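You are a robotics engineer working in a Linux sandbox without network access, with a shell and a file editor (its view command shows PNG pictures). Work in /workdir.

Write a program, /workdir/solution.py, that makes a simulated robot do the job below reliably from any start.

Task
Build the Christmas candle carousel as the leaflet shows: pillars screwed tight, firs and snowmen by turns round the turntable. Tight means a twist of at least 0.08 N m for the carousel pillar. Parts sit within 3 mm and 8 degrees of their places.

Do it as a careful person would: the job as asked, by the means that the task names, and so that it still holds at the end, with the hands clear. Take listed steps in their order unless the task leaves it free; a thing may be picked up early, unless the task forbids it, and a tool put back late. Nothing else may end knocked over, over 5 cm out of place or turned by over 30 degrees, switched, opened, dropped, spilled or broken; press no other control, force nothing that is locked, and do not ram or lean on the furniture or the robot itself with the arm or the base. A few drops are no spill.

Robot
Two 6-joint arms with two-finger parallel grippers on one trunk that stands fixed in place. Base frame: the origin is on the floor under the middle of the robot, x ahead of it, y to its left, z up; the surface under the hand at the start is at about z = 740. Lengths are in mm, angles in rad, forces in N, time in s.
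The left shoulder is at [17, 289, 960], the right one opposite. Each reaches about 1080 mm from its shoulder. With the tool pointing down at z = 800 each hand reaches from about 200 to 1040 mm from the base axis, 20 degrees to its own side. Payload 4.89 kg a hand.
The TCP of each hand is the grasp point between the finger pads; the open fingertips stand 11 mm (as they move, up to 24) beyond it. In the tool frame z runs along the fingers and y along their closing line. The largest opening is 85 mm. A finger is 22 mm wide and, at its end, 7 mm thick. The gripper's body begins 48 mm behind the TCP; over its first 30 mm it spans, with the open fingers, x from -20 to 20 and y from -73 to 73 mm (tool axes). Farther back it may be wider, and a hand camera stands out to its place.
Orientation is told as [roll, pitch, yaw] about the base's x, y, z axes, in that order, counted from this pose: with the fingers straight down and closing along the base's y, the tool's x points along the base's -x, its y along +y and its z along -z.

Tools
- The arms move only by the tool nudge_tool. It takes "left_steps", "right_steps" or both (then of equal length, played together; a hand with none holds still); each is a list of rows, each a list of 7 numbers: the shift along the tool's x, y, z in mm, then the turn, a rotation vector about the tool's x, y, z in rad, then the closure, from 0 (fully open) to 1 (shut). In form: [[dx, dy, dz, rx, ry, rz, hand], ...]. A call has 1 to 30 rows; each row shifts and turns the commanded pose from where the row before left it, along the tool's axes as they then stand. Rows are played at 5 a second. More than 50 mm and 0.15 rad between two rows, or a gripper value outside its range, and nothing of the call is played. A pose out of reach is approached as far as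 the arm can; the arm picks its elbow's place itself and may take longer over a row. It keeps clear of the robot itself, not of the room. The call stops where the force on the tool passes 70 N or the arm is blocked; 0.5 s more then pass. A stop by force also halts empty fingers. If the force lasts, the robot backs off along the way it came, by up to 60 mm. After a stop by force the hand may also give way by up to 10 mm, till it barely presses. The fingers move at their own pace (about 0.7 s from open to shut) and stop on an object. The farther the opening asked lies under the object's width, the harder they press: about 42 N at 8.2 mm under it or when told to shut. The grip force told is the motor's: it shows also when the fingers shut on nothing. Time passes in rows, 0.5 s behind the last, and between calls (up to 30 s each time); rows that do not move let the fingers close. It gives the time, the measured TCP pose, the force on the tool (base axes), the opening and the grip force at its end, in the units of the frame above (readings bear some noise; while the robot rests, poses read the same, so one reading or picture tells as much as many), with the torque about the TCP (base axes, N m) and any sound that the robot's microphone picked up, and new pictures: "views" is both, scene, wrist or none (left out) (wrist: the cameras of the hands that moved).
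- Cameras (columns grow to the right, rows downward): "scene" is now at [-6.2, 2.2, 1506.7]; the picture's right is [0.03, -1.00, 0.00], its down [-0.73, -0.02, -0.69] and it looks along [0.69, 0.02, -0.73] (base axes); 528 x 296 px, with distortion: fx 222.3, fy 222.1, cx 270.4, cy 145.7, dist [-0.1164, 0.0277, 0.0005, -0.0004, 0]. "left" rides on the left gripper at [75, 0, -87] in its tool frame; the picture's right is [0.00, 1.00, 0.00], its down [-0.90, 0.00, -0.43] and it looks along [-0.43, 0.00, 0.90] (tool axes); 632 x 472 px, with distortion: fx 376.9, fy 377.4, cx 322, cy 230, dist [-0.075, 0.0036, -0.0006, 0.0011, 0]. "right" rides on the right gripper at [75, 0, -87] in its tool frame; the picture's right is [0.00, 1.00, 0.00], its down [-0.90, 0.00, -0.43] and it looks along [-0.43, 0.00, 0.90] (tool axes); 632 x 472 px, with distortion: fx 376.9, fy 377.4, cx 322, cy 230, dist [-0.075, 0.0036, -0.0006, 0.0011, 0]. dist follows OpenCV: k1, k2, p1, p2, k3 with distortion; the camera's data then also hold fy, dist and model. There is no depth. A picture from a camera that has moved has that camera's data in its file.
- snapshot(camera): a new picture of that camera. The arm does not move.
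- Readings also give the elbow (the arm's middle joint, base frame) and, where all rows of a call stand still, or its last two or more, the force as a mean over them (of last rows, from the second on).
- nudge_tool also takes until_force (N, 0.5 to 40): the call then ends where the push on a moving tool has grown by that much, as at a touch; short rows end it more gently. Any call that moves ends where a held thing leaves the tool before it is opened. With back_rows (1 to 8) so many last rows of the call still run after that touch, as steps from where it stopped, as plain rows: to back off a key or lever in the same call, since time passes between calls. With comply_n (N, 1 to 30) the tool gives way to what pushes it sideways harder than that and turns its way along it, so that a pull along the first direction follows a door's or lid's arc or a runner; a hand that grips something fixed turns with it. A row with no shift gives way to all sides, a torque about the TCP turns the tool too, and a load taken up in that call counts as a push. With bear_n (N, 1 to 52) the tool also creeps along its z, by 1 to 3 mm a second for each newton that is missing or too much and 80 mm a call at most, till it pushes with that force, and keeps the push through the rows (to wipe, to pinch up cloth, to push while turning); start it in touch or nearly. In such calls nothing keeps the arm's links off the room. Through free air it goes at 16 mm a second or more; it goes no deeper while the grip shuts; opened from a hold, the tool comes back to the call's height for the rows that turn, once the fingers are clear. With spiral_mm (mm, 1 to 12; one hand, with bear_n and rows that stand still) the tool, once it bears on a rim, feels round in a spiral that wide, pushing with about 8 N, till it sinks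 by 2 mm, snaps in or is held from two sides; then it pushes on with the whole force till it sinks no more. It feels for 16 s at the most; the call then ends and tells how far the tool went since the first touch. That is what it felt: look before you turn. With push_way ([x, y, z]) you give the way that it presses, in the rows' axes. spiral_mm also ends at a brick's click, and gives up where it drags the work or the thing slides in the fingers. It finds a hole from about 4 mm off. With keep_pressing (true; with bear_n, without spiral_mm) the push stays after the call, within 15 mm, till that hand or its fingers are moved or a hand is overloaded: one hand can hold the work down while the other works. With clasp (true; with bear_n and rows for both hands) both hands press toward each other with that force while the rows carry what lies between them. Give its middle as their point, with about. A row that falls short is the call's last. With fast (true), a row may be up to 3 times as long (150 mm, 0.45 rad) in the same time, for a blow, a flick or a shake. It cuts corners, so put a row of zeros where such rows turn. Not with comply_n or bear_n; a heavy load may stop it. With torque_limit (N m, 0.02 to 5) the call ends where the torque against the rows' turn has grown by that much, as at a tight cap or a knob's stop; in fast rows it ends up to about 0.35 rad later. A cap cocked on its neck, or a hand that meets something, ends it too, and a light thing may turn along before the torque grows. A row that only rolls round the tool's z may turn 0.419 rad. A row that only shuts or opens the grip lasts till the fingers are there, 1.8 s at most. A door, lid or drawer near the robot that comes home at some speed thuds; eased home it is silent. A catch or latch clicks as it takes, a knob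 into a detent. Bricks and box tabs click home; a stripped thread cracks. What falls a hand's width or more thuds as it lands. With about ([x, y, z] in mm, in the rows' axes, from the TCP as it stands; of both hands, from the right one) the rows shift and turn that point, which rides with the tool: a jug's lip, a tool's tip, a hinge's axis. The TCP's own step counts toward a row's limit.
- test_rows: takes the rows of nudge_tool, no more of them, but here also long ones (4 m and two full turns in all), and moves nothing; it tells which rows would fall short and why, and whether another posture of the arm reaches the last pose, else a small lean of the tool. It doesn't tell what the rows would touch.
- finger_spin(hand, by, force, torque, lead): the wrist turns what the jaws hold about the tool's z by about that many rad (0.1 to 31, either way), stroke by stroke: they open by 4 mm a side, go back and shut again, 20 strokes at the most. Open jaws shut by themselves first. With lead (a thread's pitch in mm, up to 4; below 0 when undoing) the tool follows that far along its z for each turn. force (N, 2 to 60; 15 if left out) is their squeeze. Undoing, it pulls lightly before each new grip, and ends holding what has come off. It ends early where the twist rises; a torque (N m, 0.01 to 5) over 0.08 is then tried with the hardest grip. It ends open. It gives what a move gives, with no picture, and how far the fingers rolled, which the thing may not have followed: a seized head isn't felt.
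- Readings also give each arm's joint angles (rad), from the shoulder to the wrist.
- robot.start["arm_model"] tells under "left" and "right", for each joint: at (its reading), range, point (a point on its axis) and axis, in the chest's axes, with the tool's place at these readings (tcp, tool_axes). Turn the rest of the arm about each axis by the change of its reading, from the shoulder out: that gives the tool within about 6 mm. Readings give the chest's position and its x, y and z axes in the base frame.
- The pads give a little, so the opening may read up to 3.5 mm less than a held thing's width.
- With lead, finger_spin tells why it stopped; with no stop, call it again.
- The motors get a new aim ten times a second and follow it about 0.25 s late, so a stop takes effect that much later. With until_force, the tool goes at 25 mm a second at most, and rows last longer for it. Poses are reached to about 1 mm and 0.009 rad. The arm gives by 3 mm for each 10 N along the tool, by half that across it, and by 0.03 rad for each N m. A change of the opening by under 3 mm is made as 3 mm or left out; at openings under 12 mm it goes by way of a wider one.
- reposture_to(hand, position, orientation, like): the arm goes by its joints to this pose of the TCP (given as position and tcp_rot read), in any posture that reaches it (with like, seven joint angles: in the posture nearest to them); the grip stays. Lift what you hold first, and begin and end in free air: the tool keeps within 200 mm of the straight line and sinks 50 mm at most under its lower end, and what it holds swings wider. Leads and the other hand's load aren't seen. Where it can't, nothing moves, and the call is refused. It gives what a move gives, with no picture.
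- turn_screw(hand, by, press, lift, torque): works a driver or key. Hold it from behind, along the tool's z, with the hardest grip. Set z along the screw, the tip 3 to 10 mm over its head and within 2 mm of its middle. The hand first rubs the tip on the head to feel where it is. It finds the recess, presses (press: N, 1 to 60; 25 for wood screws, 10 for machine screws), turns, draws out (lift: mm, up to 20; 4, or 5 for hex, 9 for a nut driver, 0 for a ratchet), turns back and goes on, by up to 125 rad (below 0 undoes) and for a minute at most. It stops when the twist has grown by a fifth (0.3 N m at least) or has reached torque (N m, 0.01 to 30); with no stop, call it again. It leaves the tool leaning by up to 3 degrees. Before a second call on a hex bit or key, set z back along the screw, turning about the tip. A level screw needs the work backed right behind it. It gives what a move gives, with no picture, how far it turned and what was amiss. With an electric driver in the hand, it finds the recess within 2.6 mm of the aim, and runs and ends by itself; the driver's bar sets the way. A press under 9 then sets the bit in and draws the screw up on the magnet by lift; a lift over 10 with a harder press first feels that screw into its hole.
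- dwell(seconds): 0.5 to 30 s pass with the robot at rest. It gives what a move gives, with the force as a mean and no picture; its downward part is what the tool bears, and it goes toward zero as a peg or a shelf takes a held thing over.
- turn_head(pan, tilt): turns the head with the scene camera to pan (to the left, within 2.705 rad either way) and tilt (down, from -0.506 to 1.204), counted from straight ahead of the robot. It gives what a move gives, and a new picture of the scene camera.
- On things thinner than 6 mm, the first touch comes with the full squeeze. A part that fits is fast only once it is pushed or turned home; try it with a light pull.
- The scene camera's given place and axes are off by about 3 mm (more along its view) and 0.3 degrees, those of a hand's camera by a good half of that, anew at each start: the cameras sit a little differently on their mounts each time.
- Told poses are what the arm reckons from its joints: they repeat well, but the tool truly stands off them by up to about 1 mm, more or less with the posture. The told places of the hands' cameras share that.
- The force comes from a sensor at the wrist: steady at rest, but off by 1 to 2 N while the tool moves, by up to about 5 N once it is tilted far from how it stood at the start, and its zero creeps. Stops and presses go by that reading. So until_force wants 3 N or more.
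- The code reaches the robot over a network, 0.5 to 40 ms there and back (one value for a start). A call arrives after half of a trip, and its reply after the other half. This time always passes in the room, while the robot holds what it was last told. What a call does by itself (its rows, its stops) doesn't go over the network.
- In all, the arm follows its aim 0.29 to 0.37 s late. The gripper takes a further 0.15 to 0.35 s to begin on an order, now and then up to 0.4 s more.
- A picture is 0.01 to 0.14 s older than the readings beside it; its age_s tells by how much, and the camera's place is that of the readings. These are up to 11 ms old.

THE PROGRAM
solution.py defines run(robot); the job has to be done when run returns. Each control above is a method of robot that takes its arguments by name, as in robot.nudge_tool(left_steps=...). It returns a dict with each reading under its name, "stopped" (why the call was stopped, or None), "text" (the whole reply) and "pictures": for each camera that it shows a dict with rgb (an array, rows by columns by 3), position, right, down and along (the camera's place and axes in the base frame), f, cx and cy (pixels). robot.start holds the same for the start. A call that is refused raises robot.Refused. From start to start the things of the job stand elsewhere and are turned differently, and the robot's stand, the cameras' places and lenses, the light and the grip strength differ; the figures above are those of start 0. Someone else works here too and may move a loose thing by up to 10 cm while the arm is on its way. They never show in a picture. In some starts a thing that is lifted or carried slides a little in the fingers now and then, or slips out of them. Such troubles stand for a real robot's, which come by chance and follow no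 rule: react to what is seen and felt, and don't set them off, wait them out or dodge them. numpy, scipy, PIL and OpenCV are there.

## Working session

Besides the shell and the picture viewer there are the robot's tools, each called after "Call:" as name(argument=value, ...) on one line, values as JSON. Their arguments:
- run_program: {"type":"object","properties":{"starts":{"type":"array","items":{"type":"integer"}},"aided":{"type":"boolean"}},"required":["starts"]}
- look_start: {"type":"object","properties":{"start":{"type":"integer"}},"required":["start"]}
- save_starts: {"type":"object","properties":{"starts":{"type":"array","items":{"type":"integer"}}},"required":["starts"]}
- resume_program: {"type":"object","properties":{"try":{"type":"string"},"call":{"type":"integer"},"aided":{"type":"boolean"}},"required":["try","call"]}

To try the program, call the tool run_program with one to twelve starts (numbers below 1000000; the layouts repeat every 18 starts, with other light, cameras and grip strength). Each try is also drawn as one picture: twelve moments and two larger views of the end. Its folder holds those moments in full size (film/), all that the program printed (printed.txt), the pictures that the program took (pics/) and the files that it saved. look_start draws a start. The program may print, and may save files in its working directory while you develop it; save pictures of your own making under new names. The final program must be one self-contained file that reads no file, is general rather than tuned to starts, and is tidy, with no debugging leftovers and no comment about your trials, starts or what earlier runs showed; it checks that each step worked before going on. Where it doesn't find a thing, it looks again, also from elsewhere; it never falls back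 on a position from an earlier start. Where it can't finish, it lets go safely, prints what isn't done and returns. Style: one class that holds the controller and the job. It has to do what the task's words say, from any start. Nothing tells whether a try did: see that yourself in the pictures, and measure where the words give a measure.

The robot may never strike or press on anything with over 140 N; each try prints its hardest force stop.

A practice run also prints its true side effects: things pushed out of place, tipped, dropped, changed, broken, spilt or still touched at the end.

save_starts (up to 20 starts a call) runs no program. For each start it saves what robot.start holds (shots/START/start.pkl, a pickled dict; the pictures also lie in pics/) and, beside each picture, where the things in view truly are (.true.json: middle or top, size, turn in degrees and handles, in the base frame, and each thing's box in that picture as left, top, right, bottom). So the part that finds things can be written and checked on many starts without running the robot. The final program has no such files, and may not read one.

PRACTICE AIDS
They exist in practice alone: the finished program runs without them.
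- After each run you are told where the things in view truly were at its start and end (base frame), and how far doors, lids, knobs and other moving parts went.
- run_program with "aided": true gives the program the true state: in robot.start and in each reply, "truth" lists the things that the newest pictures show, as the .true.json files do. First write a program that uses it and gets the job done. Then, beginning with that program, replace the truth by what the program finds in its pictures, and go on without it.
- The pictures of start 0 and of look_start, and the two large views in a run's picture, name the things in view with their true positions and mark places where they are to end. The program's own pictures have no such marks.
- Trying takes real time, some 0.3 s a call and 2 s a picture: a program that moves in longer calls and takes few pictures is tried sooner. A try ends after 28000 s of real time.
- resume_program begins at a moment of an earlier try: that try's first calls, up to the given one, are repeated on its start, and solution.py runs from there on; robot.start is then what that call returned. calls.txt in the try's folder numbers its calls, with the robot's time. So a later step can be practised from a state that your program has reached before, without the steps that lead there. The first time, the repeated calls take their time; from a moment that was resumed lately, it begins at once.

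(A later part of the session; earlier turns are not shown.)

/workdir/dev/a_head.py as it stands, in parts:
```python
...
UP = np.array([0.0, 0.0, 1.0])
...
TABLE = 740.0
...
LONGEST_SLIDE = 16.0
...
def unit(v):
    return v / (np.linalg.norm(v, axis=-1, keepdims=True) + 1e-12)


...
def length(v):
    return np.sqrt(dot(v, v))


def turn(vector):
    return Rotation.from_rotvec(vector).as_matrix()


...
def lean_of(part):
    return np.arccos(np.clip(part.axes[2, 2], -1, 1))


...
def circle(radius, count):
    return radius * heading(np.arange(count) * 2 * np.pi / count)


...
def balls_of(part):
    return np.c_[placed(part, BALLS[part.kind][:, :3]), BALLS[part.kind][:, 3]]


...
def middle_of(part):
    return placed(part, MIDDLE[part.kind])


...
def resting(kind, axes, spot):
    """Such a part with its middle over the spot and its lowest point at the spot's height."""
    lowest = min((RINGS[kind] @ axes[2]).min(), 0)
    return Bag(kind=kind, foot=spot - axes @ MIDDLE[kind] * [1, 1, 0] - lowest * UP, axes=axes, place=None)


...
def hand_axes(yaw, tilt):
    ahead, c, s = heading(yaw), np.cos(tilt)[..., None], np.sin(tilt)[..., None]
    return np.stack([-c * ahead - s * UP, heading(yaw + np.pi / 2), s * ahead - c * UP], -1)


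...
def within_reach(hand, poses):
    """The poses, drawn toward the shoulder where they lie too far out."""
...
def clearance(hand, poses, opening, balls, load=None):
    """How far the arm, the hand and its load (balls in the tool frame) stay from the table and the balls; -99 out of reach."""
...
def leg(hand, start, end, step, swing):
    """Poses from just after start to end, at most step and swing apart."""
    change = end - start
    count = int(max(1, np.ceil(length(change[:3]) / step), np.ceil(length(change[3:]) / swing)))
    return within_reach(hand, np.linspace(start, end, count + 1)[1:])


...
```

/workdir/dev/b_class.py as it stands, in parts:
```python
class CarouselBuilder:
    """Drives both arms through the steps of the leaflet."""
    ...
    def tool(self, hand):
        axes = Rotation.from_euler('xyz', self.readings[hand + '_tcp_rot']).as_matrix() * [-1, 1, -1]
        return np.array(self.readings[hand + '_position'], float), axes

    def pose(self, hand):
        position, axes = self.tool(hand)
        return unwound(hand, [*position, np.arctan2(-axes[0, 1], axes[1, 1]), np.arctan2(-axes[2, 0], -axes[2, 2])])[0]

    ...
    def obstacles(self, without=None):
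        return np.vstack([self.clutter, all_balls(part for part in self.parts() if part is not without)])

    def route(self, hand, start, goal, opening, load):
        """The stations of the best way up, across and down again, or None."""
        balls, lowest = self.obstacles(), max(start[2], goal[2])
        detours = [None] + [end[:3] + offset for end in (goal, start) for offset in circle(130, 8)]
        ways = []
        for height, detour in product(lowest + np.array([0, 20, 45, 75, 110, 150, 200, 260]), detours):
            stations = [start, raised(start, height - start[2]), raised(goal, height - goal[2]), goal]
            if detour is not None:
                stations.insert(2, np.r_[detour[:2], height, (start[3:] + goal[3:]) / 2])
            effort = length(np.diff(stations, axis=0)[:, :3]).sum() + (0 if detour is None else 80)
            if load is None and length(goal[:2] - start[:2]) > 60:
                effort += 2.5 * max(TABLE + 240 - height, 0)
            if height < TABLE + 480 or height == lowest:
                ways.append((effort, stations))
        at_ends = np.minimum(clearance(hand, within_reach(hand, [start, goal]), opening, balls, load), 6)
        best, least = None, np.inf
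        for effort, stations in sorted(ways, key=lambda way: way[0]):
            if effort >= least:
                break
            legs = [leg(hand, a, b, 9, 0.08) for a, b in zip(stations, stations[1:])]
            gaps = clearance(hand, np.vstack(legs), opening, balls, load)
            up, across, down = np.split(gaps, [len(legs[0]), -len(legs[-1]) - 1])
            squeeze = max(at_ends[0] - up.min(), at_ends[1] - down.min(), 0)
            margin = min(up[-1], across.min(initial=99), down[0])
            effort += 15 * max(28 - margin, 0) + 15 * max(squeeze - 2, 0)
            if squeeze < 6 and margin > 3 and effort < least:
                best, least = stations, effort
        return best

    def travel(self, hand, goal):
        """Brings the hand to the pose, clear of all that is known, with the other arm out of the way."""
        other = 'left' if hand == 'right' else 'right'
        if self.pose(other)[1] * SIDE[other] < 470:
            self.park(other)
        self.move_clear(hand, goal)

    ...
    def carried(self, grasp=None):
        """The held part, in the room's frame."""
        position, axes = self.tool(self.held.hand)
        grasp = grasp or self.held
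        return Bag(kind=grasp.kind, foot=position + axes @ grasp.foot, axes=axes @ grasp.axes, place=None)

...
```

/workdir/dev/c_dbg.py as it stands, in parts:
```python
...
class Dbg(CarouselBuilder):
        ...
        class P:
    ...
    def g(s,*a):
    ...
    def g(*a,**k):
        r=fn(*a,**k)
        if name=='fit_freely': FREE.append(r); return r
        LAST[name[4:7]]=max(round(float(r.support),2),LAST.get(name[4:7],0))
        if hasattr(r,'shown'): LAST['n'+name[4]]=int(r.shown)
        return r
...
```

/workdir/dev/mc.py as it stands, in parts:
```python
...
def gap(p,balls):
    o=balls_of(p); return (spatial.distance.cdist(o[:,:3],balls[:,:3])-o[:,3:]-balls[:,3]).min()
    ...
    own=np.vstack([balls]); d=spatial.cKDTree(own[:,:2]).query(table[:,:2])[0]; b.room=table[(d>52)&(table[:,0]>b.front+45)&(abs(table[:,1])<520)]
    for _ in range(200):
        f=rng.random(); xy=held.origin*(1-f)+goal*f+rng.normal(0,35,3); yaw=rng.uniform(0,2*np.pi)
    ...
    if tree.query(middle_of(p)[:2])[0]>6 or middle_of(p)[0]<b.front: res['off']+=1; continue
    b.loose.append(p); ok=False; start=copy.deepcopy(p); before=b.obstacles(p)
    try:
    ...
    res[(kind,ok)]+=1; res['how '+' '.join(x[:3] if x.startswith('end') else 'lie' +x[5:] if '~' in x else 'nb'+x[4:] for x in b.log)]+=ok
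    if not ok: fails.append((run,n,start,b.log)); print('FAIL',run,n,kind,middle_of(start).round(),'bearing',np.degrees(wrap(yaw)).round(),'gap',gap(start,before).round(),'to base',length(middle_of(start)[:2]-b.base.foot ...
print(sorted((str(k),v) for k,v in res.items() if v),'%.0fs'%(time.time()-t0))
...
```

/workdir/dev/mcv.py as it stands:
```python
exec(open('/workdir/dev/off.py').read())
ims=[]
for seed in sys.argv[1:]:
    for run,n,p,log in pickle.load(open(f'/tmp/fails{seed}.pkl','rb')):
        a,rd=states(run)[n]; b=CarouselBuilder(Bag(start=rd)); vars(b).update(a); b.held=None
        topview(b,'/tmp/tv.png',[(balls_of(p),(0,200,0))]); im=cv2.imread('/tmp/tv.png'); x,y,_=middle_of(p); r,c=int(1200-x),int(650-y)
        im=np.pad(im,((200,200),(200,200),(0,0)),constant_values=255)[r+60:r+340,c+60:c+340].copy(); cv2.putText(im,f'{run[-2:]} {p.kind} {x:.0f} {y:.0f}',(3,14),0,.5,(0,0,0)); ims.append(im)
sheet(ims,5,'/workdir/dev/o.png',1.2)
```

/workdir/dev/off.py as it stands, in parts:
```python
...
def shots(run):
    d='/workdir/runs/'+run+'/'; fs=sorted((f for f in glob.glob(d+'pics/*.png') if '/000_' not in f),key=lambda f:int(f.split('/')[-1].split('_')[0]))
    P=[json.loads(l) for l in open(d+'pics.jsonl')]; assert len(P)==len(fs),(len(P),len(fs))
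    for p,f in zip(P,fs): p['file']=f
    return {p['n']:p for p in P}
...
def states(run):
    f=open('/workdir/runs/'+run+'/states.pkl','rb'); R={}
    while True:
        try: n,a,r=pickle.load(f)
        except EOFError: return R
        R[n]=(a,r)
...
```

View /tmp/a.png

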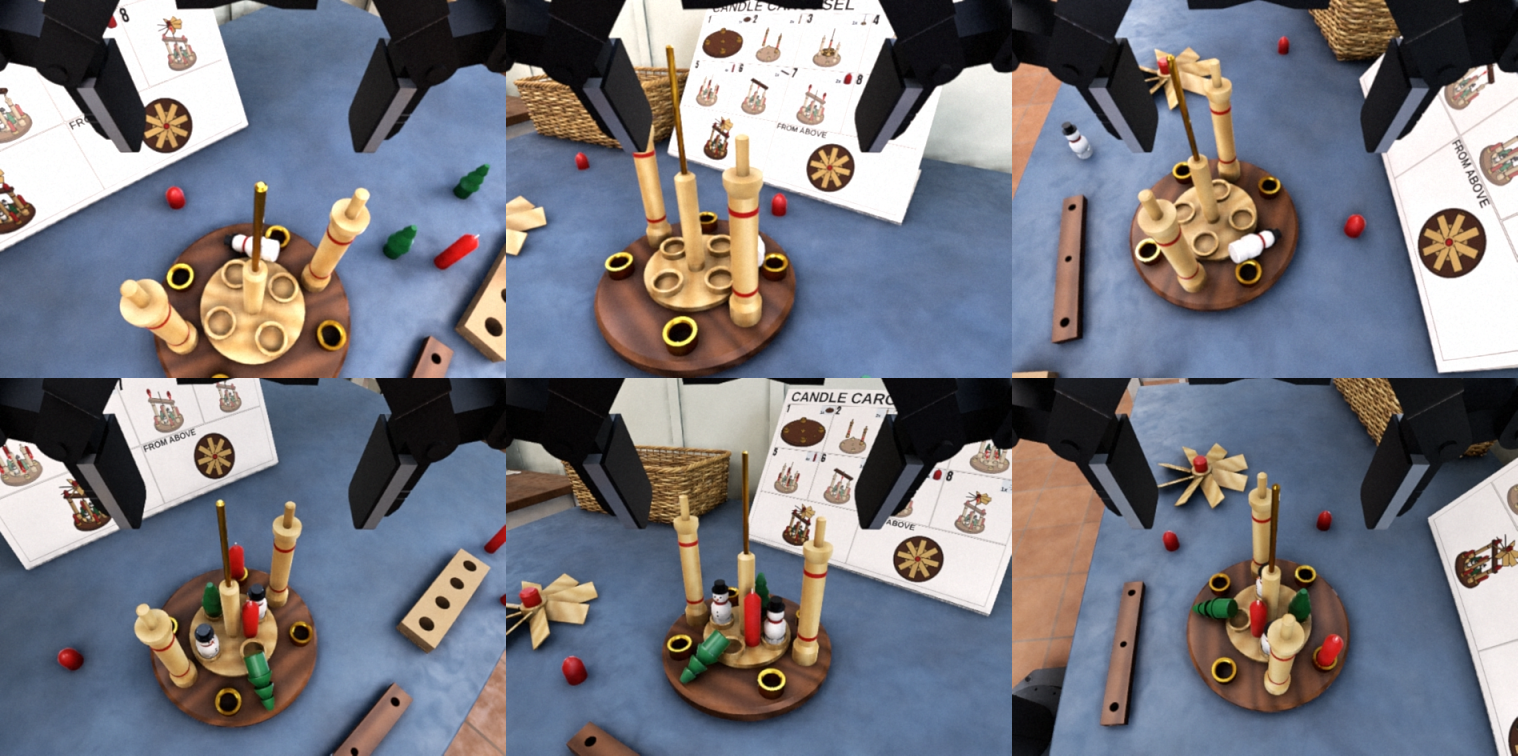

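```bash
cd /workdir && for s in 80 81 83 96; do echo == $s; grep -E "SETBACK|FAILED|INJECT|identify|STEP (make_room|relay|restand)|across|plan.*tight|left the" runs/020_start$s/log.txt | sed 's/  */ /g' | awk '{k=$1 $3 $4; if(k==p && $3=="plan"){next}; p=k; print}' | cut -c1-170 | head -32; done
```

```text
== 80
 285 565.9 INJECT snowman [933.6, -378.5, 817.1]
 288 569.9 SETBACK the snowman slipped out
 319 627.0 identify snowman [932.5, -377.5, 767.8] True mid [932.6, -378.0, 767.8] lean 0.0 bearing 0.0 sup 0.95 true d[-0.6, -1.0, 0.0] z740.0 tilt0 yaw-21.0
== 81
 179 365.6 INJECT snowman [686.7, -120.4, 841.5]
 182 369.3 SETBACK the snowman slipped out
 215 435.6 identify snowman [678.5, -162.2, 750.1] True mid [678.3, -168.7, 750.7] lean 90.0 bearing -101.31 sup 0.81 true d[-0.4, -0.0, 0.3] z736.0 tilt90 yaw169.0
 258 519.2 STEP restand snowman
 437 927.8 INJECT finial [937.1, 143.8, 834.0]
 440 932.7 SETBACK the finial slipped out
 472 1002.4 identify finial [935.0, 142.5, 754.4] True mid [936.4, 142.1, 754.4] lean 0.0 bearing 0.0 sup 0.95 true d[-0.4, -1.1, -0.4] z740.0 tilt0 yaw-158.0
== 83
 212 450.4 INJECT snowman [806.3, -81.7, 816.6]
 215 454.4 SETBACK the snowman slipped out
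 246 513.1 identify snowman [807.3, -80.4, 790.0] True mid [806.1, -81.5, 794.4] lean 0.0 bearing 0.0 sup 0.83 true d[-1.1, -0.5, -0.7] z766.0 tilt0 yaw26.0
 296 599.3 INJECT snowman [773.3, -188.3, 817.9]
 299 603.2 SETBACK the snowman slipped out
 330 663.0 identify snowman [754.5, -153.1, 750.8] True mid [750.7, -150.3, 751.1] lean 90.0 bearing 119.7 sup 0.76 true d[-1.1, -0.1, -0.1] z736.0 tilt90 yaw30.0
 330 663.0 STEP restand snowman
 330 663.0 STEP relay snowman
 330 663.0 plan snowman [748.8, -152.3, 768.3] across ('right', -0.3, np.float64(27.0), 0, 12.3, [0.52, -0.3, 1.57, -0.3]) 0.03
 349 712.3 identify snowman [657.6, -100.2, 751.0] True mid [658.3, -100.8, 750.9] lean 90.0 bearing -179.66 sup 0.87 true d[-1.0, -0.2, 0.1] z736.0 tilt90 yaw90.0
 349 712.3 STEP restand snowman
 357 729.8 !! ['stopped in row 1 (right hand): the held thing left the tool; the commanded pose is now the measured one'] snowman from [685.5, -100.5, 750.9] at [659.3, -
 357 730.9 SETBACK the snowman slipped out
 388 805.9 identify snowman [659.1, -147.2, 749.8] True mid [660.1, -147.9, 751.0] lean 90.0 bearing 176.11 sup 0.85 true d[-0.9, -0.0, 0.0] z736.0 tilt90 yaw-93.0
 388 805.9 STEP restand snowman
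 451 967.0 INJECT candle [689.9, -119.7, 994.9]
 454 971.6 SETBACK the candle slipped out
 486 1043.3 identify bridge [622.5, 30.0, 746.0] True mid [621.7, 28.4, 746.0] lean 0.0 bearing 60.24 sup 0.9 true d[-1.7, -0.4, 0.0] z740.0 tilt0 yaw60.0
 493 1063.3 identify finial [697.5, -100.0, 754.4] False mid [710.5, -73.0, 748.4] lean 90.0 bearing -118.25 sup 0.43 true d[206.5, 199.0, 5.6] z740.0 tilt0 yaw92.0
 499 1081.8 identify candle [706.8, -80.2, 748.4] True mid [705.2, -80.3, 748.5] lean 90.0 bearing 65.08 sup 0.97 true d[-1.0, -0.3, -0.5] z737.0 tilt90 yaw155.0
 506 1102.5 identify finial [916.6, 125.9, 756.2] True mid [918.3, 126.8, 754.4] lean 0.0 bearing 0.0 sup 0.97 true d[-1.3, -0.8, -0.4] z740.0 tilt0 yaw92.0
 557 1231.3 STEP restand candle
 557 1231.3 STEP relay candle
 577 1286.8 identify candle [640.2, -72.8, 748.0] True mid [641.1, -72.6, 748.1] lean 90.0 bearing -179.86 sup 0.95 true d[-0.5, -0.4, -0.1] z737.0 tilt90 yaw-90.0
 577 1286.8 STEP restand candle
== 96
 44 90.2 INJECT pillar [831.5, 67.2, 839.2]
 47 94.2 SETBACK the pillar slipped out
 71 135.5 identify pillar [938.9, -77.5, 815.0] False mid [963.3, -78.8, 803.9] lean 42.26 bearing -121.77 sup 0.16 true d[-131.4, 146.6, 28.4] z758.0 tilt0 yaw-86.0
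 78 151.9 identify pillar [832.0, 65.3, 832.2] True mid [833.1, 66.7, 833.2] lean 0.0 bearing 0.0 sup 0.9 true d[-1.1, 1.3, -0.9] z758.0 tilt0 yaw-86.0
 78 151.9 STEP restand pillar
 319 618.7 INJECT fir [714.9, -169.6, 817.4]
 322 622.7 SETBACK the fir slipped out
 355 700.3 identify fir [752.9, -130.4, 750.7] True mid [753.4, -129.7, 750.6] lean 102.6 bearing 46.17 sup 0.83 true d[-1.4, 0.6, 0.4] z729.0 tilt101 yaw-31.0
 355 700.3 STEP restand fir
 491 1060.3 INJECT finial [669.7, 305.1, 890.9]
 494 1065.1 SETBACK the finial slipped out
 526 1134.8 identify finial [672.5, 302.5, 754.4] True mid [671.5, 304.2, 754.4] lean 0.0 bearing 0.0 sup 0.97 true d[-1.5, 0.8, -0.4] z740.0 tilt0 yaw50.0
 553 1197.3 SETBACK the finial does not sit in the fingers as it should
```

```bash
cd /workdir && cp dev/a_head.py dev/old_a4.py && cp dev/b_class.py dev/old_b4.py && cat > dev/routes.py <<'E'
# offline: routes of all carries in earlier runs
exec(open('/workdir/dev/off.py').read())
import collections
runs=sorted(glob.glob('/workdir/runs/018_start*'))+[f'/workdir/runs/019_start{s}' for s in (73,75,79,82,86)]+['/workdir/runs/020_start80','/workdir/runs/020_start91','/workdir/runs/020_start96']
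res=collections.defaultdict(list); t0=time.time(); free=[]
for r in runs:
    run=r.split('/')[-1]; S=states(run); P=shots(run); ns=sorted(P)
    for n,m in zip(ns,ns[1:]):
        if 'take' in P[n]['whys'] and 'line_up' in P[m]['whys'] and P[n]['held']:
            a,rd=S[n]; b=CarouselBuilder(Bag(start=rd)); vars(b).update(a); h=b.held.hand; start=b.pose(h)
            load=balls_of(b.held); load=np.vstack([load,load-np.r_[LONGEST_SLIDE*b.tool(h)[1][2],0]]); dz=b.carried().foot-start[:3]
            c=CarouselBuilder(Bag(start=S[m][1])); goal=within_reach(h,c.pose(h))[0]
            t=time.time(); st=b.route(h,start,goal,rd[h+'_width'],load); t=time.time()-t
            if st is None: print('NONE',run,n,b.held.kind); continue
            poses=np.vstack([leg(h,x,y,5,.04) for x,y in zip(st,st[1:])]); g=clearance(h,poses,rd[h+'_width'],b.obstacles(),load)
            feet=poses[:,:3]+hand_axes(poses[:,3],poses[:,4])@b.held.foot
            mid=(length(poses[:,:2]-start[:2])>40)&(length(poses[:,:2]-goal[:2])>40)
            res[b.held.kind].append((feet[:,2].max()-TABLE,feet[:,2].mean()-TABLE,len(poses)*5,(length(feet[:,:2]-b.base.foot[:2])<100).sum()*5,g.min(),g[mid].min(initial=60),t))
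        if len(sys.argv)>1 and 'close_in' in P[m]['whys'] and P[n]['cam']==P[m]['cam'] and not P[n]['held']:
            a,rd=S[n]; b=CarouselBuilder(Bag(start=rd)); vars(b).update(a); h=P[n]['cam']; start=b.pose(h)
            c=CarouselBuilder(Bag(start=S[m][1])); goal=within_reach(h,c.pose(h))[0]
            t=time.time(); st=b.route(h,start,goal,rd[h+'_width'],None); t=time.time()-t
            if st is None: print('NONE free',run,n); continue
            poses=np.vstack([leg(h,x,y,5,.04) for x,y in zip(st,st[1:])]); g=clearance(h,poses,rd[h+'_width'],b.obstacles())
            mid=(length(poses[:,:2]-start[:2])>40)&(length(poses[:,:2]-goal[:2])>40)
            res['free'].append((poses[:,2].max()-TABLE,poses[:,2].mean()-TABLE,len(poses)*5,0,g.min(),g[mid].min(initial=60),t))
print('kind n high>150 meanh len overbase | gapmin(p0,p10,p50) midgap(p0,p10,p50) tmax tmean')
for k,v in res.items():
    v=np.array(v); print(k,len(v),(v[:,0]>150).sum(),v[:,1:4].mean(0).round(),'|',np.percentile(v[:,4],[0,10,50]).round(),np.percentile(v[:,5],[0,10,50]).round(),v[:,6].max().round(1),v[:,6].mean().round(2))
print('%.0fs'%(time.time()-t0))
E
python3 dev/routes.py f
```

```text
kind n high>150 meanh len overbase | gapmin(p0,p10,p50) midgap(p0,p10,p50) tmax tmean
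free 311 310 [227. 373.   0.] | [ 8. 14. 20.] [25. 39. 60.] 0.2 0.03
pillar 39 0 [ 80. 288. 131.] | [14. 14. 15.] [21. 28. 42.] 0.6 0.07
turntable 20 17 [156. 550. 256.] | [6. 6. 7.] [ 7. 18. 37.] 2.0 1.2
snowman 40 7 [ 97. 394. 142.] | [5. 6. 7.] [ 9. 18. 30.] 2.2 0.79
fir 40 11 [109. 405. 165.] | [6. 6. 7.] [ 8. 15. 33.] 1.9 0.85
candle 81 39 [139. 568. 205.] | [4. 5. 6.] [21. 28. 36.] 3.1 0.88
bridge 20 20 [205. 472. 137.] | [ 9. 10. 11.] [29. 30. 36.] 0.1 0.04
finial 41 41 [196. 493. 145.] | [1. 2. 4.] [27. 39. 60.] 0.7 0.14
fan 20 20 [214. 577. 124.] | [22. 23. 24.] [30. 31. 32.] 0.1 0.04
193s
```

```bash
cd /workdir && python3 - <<'E'
b=open('dev/b_class.py').read()
i=b.index("    def route(self"); j=b.index("    def travel(self")
new='''    def ways(self, start, goal, loaded):
        """Ways up, across and down again, straight or by a point near either end, with their effort. Loads are best kept low."""
        rises, lowest = np.array([0, 20, 45, 75, 110, 150, 175, 200, 260]), max(start[2], goal[2])
        heights = [height for height in start[2] + rises if loaded and height < lowest - 30] + list(lowest + rises)
        offsets = np.c_[circle(130, 8) @ (self.base.axes.T if self.base else np.eye(3)), np.zeros((8, 2))]
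        for height, via in product(heights, [start, *(goal + offsets), *(start + offsets)]):
            levels = (start[2], height, height, max(height, lowest), max(height, lowest), goal[2])
            stations = np.array([start, start, via, via, goal, goal])
            stations[:, 2] = levels
            legs, over = length(np.diff(stations, axis=0)[:, :3]), np.convolve(levels, [0.5, 0.5], 'valid') - min(levels)
            effort = legs @ (1 + loaded * over / 80) + 80 * (via is not start)
            if not loaded and length(goal[:2] - start[:2]) > 60:
                effort += 2.5 * max(TABLE + 240 - height, 0)
            if height <= max(TABLE + 480, lowest) and (height >= lowest or via is not start):
                yield effort, stations

    def route(self, hand, start, goal, opening, load):
        """The stations of the easiest way that keeps well clear of all that is known, or None."""
        balls, best, least = self.obstacles(), None, np.inf
        at_ends = clearance(hand, within_reach(hand, [start, goal]), opening, balls, load)
        for effort, stations in sorted(self.ways(start, goal, load is not None), key=lambda way: way[0]):
            if effort >= least:
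                break
            legs = [leg(hand, a, b, 9, 0.08) for a, b in zip(stations, stations[1:])]
            poses = np.vstack(legs)
            gaps, across = clearance(hand, poses, opening, balls, load), slice(len(legs[0]) - 1, -len(legs[-1]))
            squeeze = max(min(at_ends[0], 6) - gaps[:across.start + 1].min(), min(at_ends[1], 6) - gaps[across.stop:].min(), 0)
            wanted = (np.maximum(at_ends, 10) + 0.25 * length(poses[across, None, :2] - [start[:2], goal[:2]])).min(1)
            lack = max((np.minimum(wanted, 28) - gaps[across]).max(), 0)
            effort += (15 + 3 * lack) * lack + 15 * max(squeeze - 2, 0)
            if squeeze < 6 and gaps[across].min() > 3 and effort < least:
                best, least = stations, effort
        return best

'''
open('dev/b_class.py','w').write(b[:i]+new+b[j:])
E
sed -i 's/if st is None: print(.NONE.,run,n,b.held.kind); continue/if st is None: print("NONE",run,n,b.held.kind); continue/' dev/routes.py; python3 dev/routes.py f
```

```text
kind n high>150 meanh len overbase | gapmin(p0,p10,p50) midgap(p0,p10,p50) tmax tmean
free 311 310 [223. 373.   0.] | [ 8. 14. 20.] [25. 38. 60.] 0.1 0.02
pillar 39 0 [ 72. 286. 126.] | [14. 14. 15.] [25. 27. 29.] 0.5 0.13
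turntable 20 2 [ 85. 384. 153.] | [6. 7. 7.] [14. 20. 22.] 2.3 0.7
snowman 40 2 [ 83. 388. 113.] | [5. 6. 7.] [15. 20. 30.] 3.2 0.39
fir 40 3 [ 83. 373. 115.] | [6. 6. 7.] [16. 22. 31.] 2.2 0.38
candle 81 16 [ 91. 475. 129.] | [4. 5. 6.] [20. 22. 29.] 4.2 0.83
bridge 20 20 [169. 486. 120.] | [ 8.  9. 10.] [18. 20. 30.] 0.8 0.39
finial 41 41 [151. 439. 111.] | [1. 2. 4.] [20. 24. 30.] 4.2 0.97
fan 20 20 [215. 587. 124.] | [22. 23. 24.] [30. 31. 32.] 2.5 1.76
223s
```

```bash
cd /workdir && python3 - <<'E'
b=open('dev/b_class.py').read()
b=b.replace("""        for height, via in product(heights, [start, *(goal + offsets), *(start + offsets)]):
""","""        for height, via in product(heights, [start, *(goal + offsets), *(goal + 1.7 * offsets), *(start + offsets)]):
""")
open('dev/b_class.py','w').write(b)
E
python3 dev/routes.py
```

```text
kind n high>150 meanh len overbase | gapmin(p0,p10,p50) midgap(p0,p10,p50) tmax tmean
pillar 39 0 [ 72. 286. 126.] | [14. 14. 15.] [25. 27. 29.] 0.7 0.15
turntable 20 2 [ 85. 384. 153.] | [6. 7. 7.] [14. 20. 22.] 2.6 0.86
snowman 40 2 [ 82. 386. 112.] | [5. 6. 7.] [15. 20. 30.] 4.4 0.54
fir 40 1 [ 81. 376. 111.] | [6. 6. 7.] [17. 22. 31.] 3.1 0.49
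candle 81 7 [ 81. 477. 106.] | [4. 5. 6.] [19. 22. 29.] 5.4 0.93
bridge 20 20 [169. 486. 120.] | [ 8.  9. 10.] [18. 20. 30.] 1.0 0.42
finial 41 41 [150. 441. 109.] | [1. 2. 4.] [19. 24. 30.] 5.2 1.17
fan 20 20 [215. 587. 124.] | [22. 23. 24.] [30. 31. 32.] 4.0 2.33
251s
```

```bash
cd /workdir && python3 - <<'E'
exec(open('/workdir/dev/off.py').read())
for run in ('020_start91','018_start54'):
  S=states(run); P=shots(run); ns=sorted(P)
  for n,m in zip(ns,ns[1:]):
    if 'take' in P[n]['whys'] and 'line_up' in P[m]['whys'] and P[n]['held']=='fan':
        a,rd=S[n]; b=CarouselBuilder(Bag(start=rd)); vars(b).update(a); h=b.held.hand; start=b.pose(h)
        load=balls_of(b.held); load=np.vstack([load,load-np.r_[LONGEST_SLIDE*b.tool(h)[1][2],0]])
        c=CarouselBuilder(Bag(start=S[m][1])); goal=within_reach(h,c.pose(h))[0]
        print(b.route(h,start,goal,rd[h+'_width'],load),b.base.foot)
        for e,st in sorted(b.ways(start,goal,True),key=lambda w:w[0])[:8]:
            legs=[leg(h,x,y,9,.08) for x,y in zip(st,st[1:])]
            print(round(e),st[2],[clearance(h,l,21,b.obstacles(),load).min().round() for l in legs])
E
```

```text
[[ 651.    407.1   824.2     0.26    0.2 ]
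 [ 651.    407.1  1041.9     0.26    0.2 ]
 [ 651.    407.1  1041.9     0.26    0.2 ]
 [ 651.    407.1  1041.9     0.26    0.2 ]
 [ 816.2    29.9  1041.9    -0.26    0.2 ]
 [ 816.2    29.9  1021.9    -0.26    0.2 ]] [818.15  28.56 740.03]
1263 [732.85 129.67 824.2   -0.26   0.2 ] [np.float64(60.0), np.float64(-12.0), np.float64(-8.0), np.float64(13.0), np.float64(24.0)]
1278 [827.81 159.38 824.2   -0.26   0.2 ] [np.float64(60.0), np.float64(-19.0), np.float64(-17.0), np.float64(13.0), np.float64(24.0)]
1335 [732.85 129.67 844.2   -0.26   0.2 ] [np.float64(60.0), np.float64(-12.0), np.float64(-8.0), np.float64(13.0), np.float64(24.0)]
1341 [686.72  41.51 824.2   -0.26   0.2 ] [np.float64(60.0), np.float64(-0.0), np.float64(7.0), np.float64(13.0), np.float64(24.0)]
1354 [827.81 159.38 844.2   -0.26   0.2 ] [np.float64(60.0), np.float64(-16.0), np.float64(-17.0), np.float64(13.0), np.float64(24.0)]
1369 [915.97 113.25 824.2   -0.26   0.2 ] [np.float64(60.0), np.float64(-14.0), np.float64(-8.0), np.float64(11.0), np.float64(24.0)]
1425 [732.85 129.67 869.2   -0.26   0.2 ] [np.float64(60.0), np.float64(-10.0), np.float64(-0.0), np.float64(13.0), np.float64(24.0)]
1432 [686.72  41.51 844.2   -0.26   0.2 ] [np.float64(60.0), np.float64(-0.0), np.float64(8.0), np.float64(13.0), np.float64(24.0)]
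[[ 643.9   215.9   824.5    -0.13    0.2 ]
 [ 643.9   215.9  1042.3    -0.13    0.2 ]
 [ 643.9   215.9  1042.3    -0.13    0.2 ]
 [ 643.9   215.9  1042.3    -0.13    0.2 ]
 [ 707.4   -65.3  1042.3    -0.52    0.2 ]
 [ 707.4   -65.3  1022.3    -0.52    0.2 ]] [710.96 -67.9  740.01]
1140 [646.07  49.33 824.5   -0.52   0.2 ] [np.float64(60.0), np.float64(-16.0), np.float64(-8.0), np.float64(13.0), np.float64(24.0)]
1160 [745.09  59.12 824.5   -0.52   0.2 ] [np.float64(60.0), np.float64(-19.0), np.float64(-18.0), np.float64(13.0), np.float64(24.0)]
1182 [646.07  49.33 844.5   -0.52   0.2 ] [np.float64(60.0), np.float64(-16.0), np.float64(-8.0), np.float64(13.0), np.float64(24.0)]
1207 [745.09  59.12 844.5   -0.52   0.2 ] [np.float64(60.0), np.float64(-16.0), np.float64(-18.0), np.float64(13.0), np.float64(24.0)]
1225 [582.98 -27.61 824.5   -0.52   0.2 ] [np.float64(60.0), np.float64(-3.0), np.float64(9.0), np.float64(13.0), np.float64(24.0)]
1231 [705.23 101.27 824.5   -0.13   0.2 ] [np.float64(60.0), np.float64(11.0), np.float64(11.0), np.float64(13.0), np.float64(24.0)]
1234 [646.07  49.33 869.5   -0.52   0.2 ] [np.float64(60.0), np.float64(-13.0), np.float64(-1.0), np.float64(13.0), np.float64(24.0)]
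1257 [822.03  -3.97 824.5   -0.52   0.2 ] [np.float64(60.0), np.float64(-17.0), np.float64(-8.0), np.float64(12.0), np.float64(24.0)]
```

```bash
cd /workdir && python3 - <<'E'
s=open('dev/mc.py').read()
i=s.index("    for _ in range(200):"); j=s.index("    b.loose.append(p); ok=False")
s=s[:i]+'''    if kind=='turntable': continue
    T=spatial.cKDTree(balls[:,:3])
    def pen(p):
        o=balls_of(p); d,w=T.query(o[:,:3],8); return (d-o[:,3:]-balls[w,3]).min()
    def make(x):
        axes=turn(x[2]*UP)@turn([0,x[3],0]); lo,hi=TABLE,TABLE+90
        for z in np.arange(TABLE+48,TABLE-1,-1.0):
            q=resting(kind,axes,np.r_[x[:2],z])
            if pen(q)<-0.7: break
            last=q
        else: return q
        return last if z<TABLE+48 else None
    out=unit((goal-b.base.foot)*[1,1,0]); p=None
    for _ in range(100):
        x=np.r_[(b.base.foot+out*rng.uniform(35,85))[:2]+rng.normal(0,15,2),rng.uniform(0,6.28),np.pi/2]; p=make(x)
        if p: break
    if not p: continue
    for _ in range(70):
        y=x+rng.normal(0,1,4)*[1.2,1.2,.08,.08]; q=make(y)
        if q and middle_of(q)[2]<middle_of(p)[2]: x,p=y,q
    yaw=x[2]
    if middle_of(p)[2]<755: res['rolled off']+=1; continue
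'''+s[j:]
s=s.replace("'gap',gap(start,before).round(),","'lean',np.degrees(lean_of(start)).round(),'mounted',len(a['mounted']),")
open('dev/mc2.py','w').write(s)
E
(python3 dev/mc2.py 1 45 > /tmp/m1.txt &  python3 dev/mc2.py 2 45 > /tmp/m2.txt; wait); cat /tmp/m1.txt /tmp/m2.txt | cut -c1-330
```

```text
FAIL 018_start60 299 candle [874.  -2. 756.] bearing -24.0 lean 114.0 mounted 8 to base 105.0 []
FAIL 019_start86 298 fir [ 817. -104.  774.] bearing 137.0 lean 75.0 mounted 6 to base 56.0 []
FAIL 019_start73 236 snowman [761.  21. 768.] bearing -112.0 lean 113.0 mounted 3 to base 61.0 []
FAIL 018_start66 236 snowman [668.  -6. 757.] bearing -69.0 lean 75.0 mounted 5 to base 102.0 ['brid']
FAIL 018_start70 346 candle [775.  -5. 765.] bearing 91.0 lean 90.0 mounted 9 to base 79.0 []
FAIL 018_start69 412 finial [763. -39. 766.] bearing 170.0 lean 101.0 mounted 13 to base 68.0 []
FAIL 018_start70 346 candle [799. -18. 767.] bearing -156.0 lean 90.0 mounted 9 to base 54.0 []
FAIL 018_start67 380 fir [817. -12. 766.] bearing -178.0 lean 111.0 mounted 6 to base 66.0 []
FAIL 018_start74 237 snowman [797. -12. 768.] bearing 8.0 lean 84.0 mounted 5 to base 69.0 []
FAIL 019_start82 383 candle [830.  73. 770.] bearing -35.0 lean 104.0 mounted 7 to base 56.0 ['cand~']
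FAIL 019_start86 332 candle [815. -18. 770.] bearing 172.0 lean 75.0 mounted 8 to base 61.0 []
FAIL 018_start55 299 candle [868.   6. 767.] bearing 46.0 lean 96.0 mounted 8 to base 56.0 []
FAIL 018_start69 347 candle [764.  11. 765.] bearing -165.0 lean 90.0 mounted 9 to base 70.0 []
FAIL 019_start86 428 finial [835. -72. 770.] bearing 127.0 lean 56.0 mounted 12 to base 59.0 []
FAIL 019_start82 241 snowman [764. -26. 767.] bearing 28.0 lean 93.0 mounted 3 to base 67.0 []
[("('candle', False)", 7), ("('candle', True)", 6), ("('finial', False)", 2), ("('fir', False)", 2), ("('fir', True)", 4), ("('pillar', True)", 3), ("('snowman', False)", 4), ("('snowman', True)", 7), ('how end lie', 3), ('how lie', 4), ('how lie end lie', 1), ('how lie lie', 9), ('how lieT', 2), ('how lieT lie', 1), ('rolled of
FAIL 018_start60 208 fir [762. -15. 765.] bearing -21.0 lean 109.0 mounted 4 to base 69.0 []
FAIL 018_start66 209 fir [711. -39. 767.] bearing -70.0 lean 101.0 mounted 4 to base 58.0 []
FAIL 018_start55 238 snowman [758.  31. 770.] bearing 124.0 lean 112.0 mounted 5 to base 63.0 []
FAIL 019_start82 241 snowman [757.  36. 781.] bearing -83.0 lean 96.0 mounted 3 to base 29.0 []
FAIL 018_start69 242 fir [828. -78. 767.] bearing 176.0 lean 101.0 mounted 4 to base 58.0 []
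FAIL 018_start74 211 fir [781.  20. 781.] bearing 24.0 lean 107.0 mounted 4 to base 36.0 []
FAIL 018_start60 422 finial [732.  31. 767.] bearing 108.0 lean 100.0 mounted 13 to base 56.0 []
FAIL 018_start62 244 fir [863. -81. 782.] bearing 14.0 lean 101.0 mounted 4 to base 31.0 []
FAIL 018_start60 237 snowman [799.  26. 782.] bearing -138.0 lean 96.0 mounted 5 to base 29.0 []
FAIL 018_start69 242 fir [ 842. -116.  762.] bearing -83.0 lean 134.0 mounted 4 to base 97.0 []
FAIL 019_start79 331 candle [649.  45. 768.] bearing -137.0 lean 89.0 mounted 10 to base 54.0 []
FAIL 019_start79 260 fir [633.  -3. 774.] bearing 72.0 lean 71.0 mounted 6 to base 54.0 []
[("('candle', False)", 1), ("('candle', True)", 4), ("('finial', False)", 1), ("('fir', False)", 7), ("('fir', True)", 4), ("('pillar', True)", 5), ("('snowman', False)", 3), ("('snowman', True)", 10), ('how end lie', 2), ('how lie', 5), ('how lie lie', 12), ('how lieT', 2), ('how lieT lie', 2), ('rolled off', 7)] 50s
```

```bash
cd /workdir && python3 dev/mcv.py 1 2
```

```text
(no output)
```

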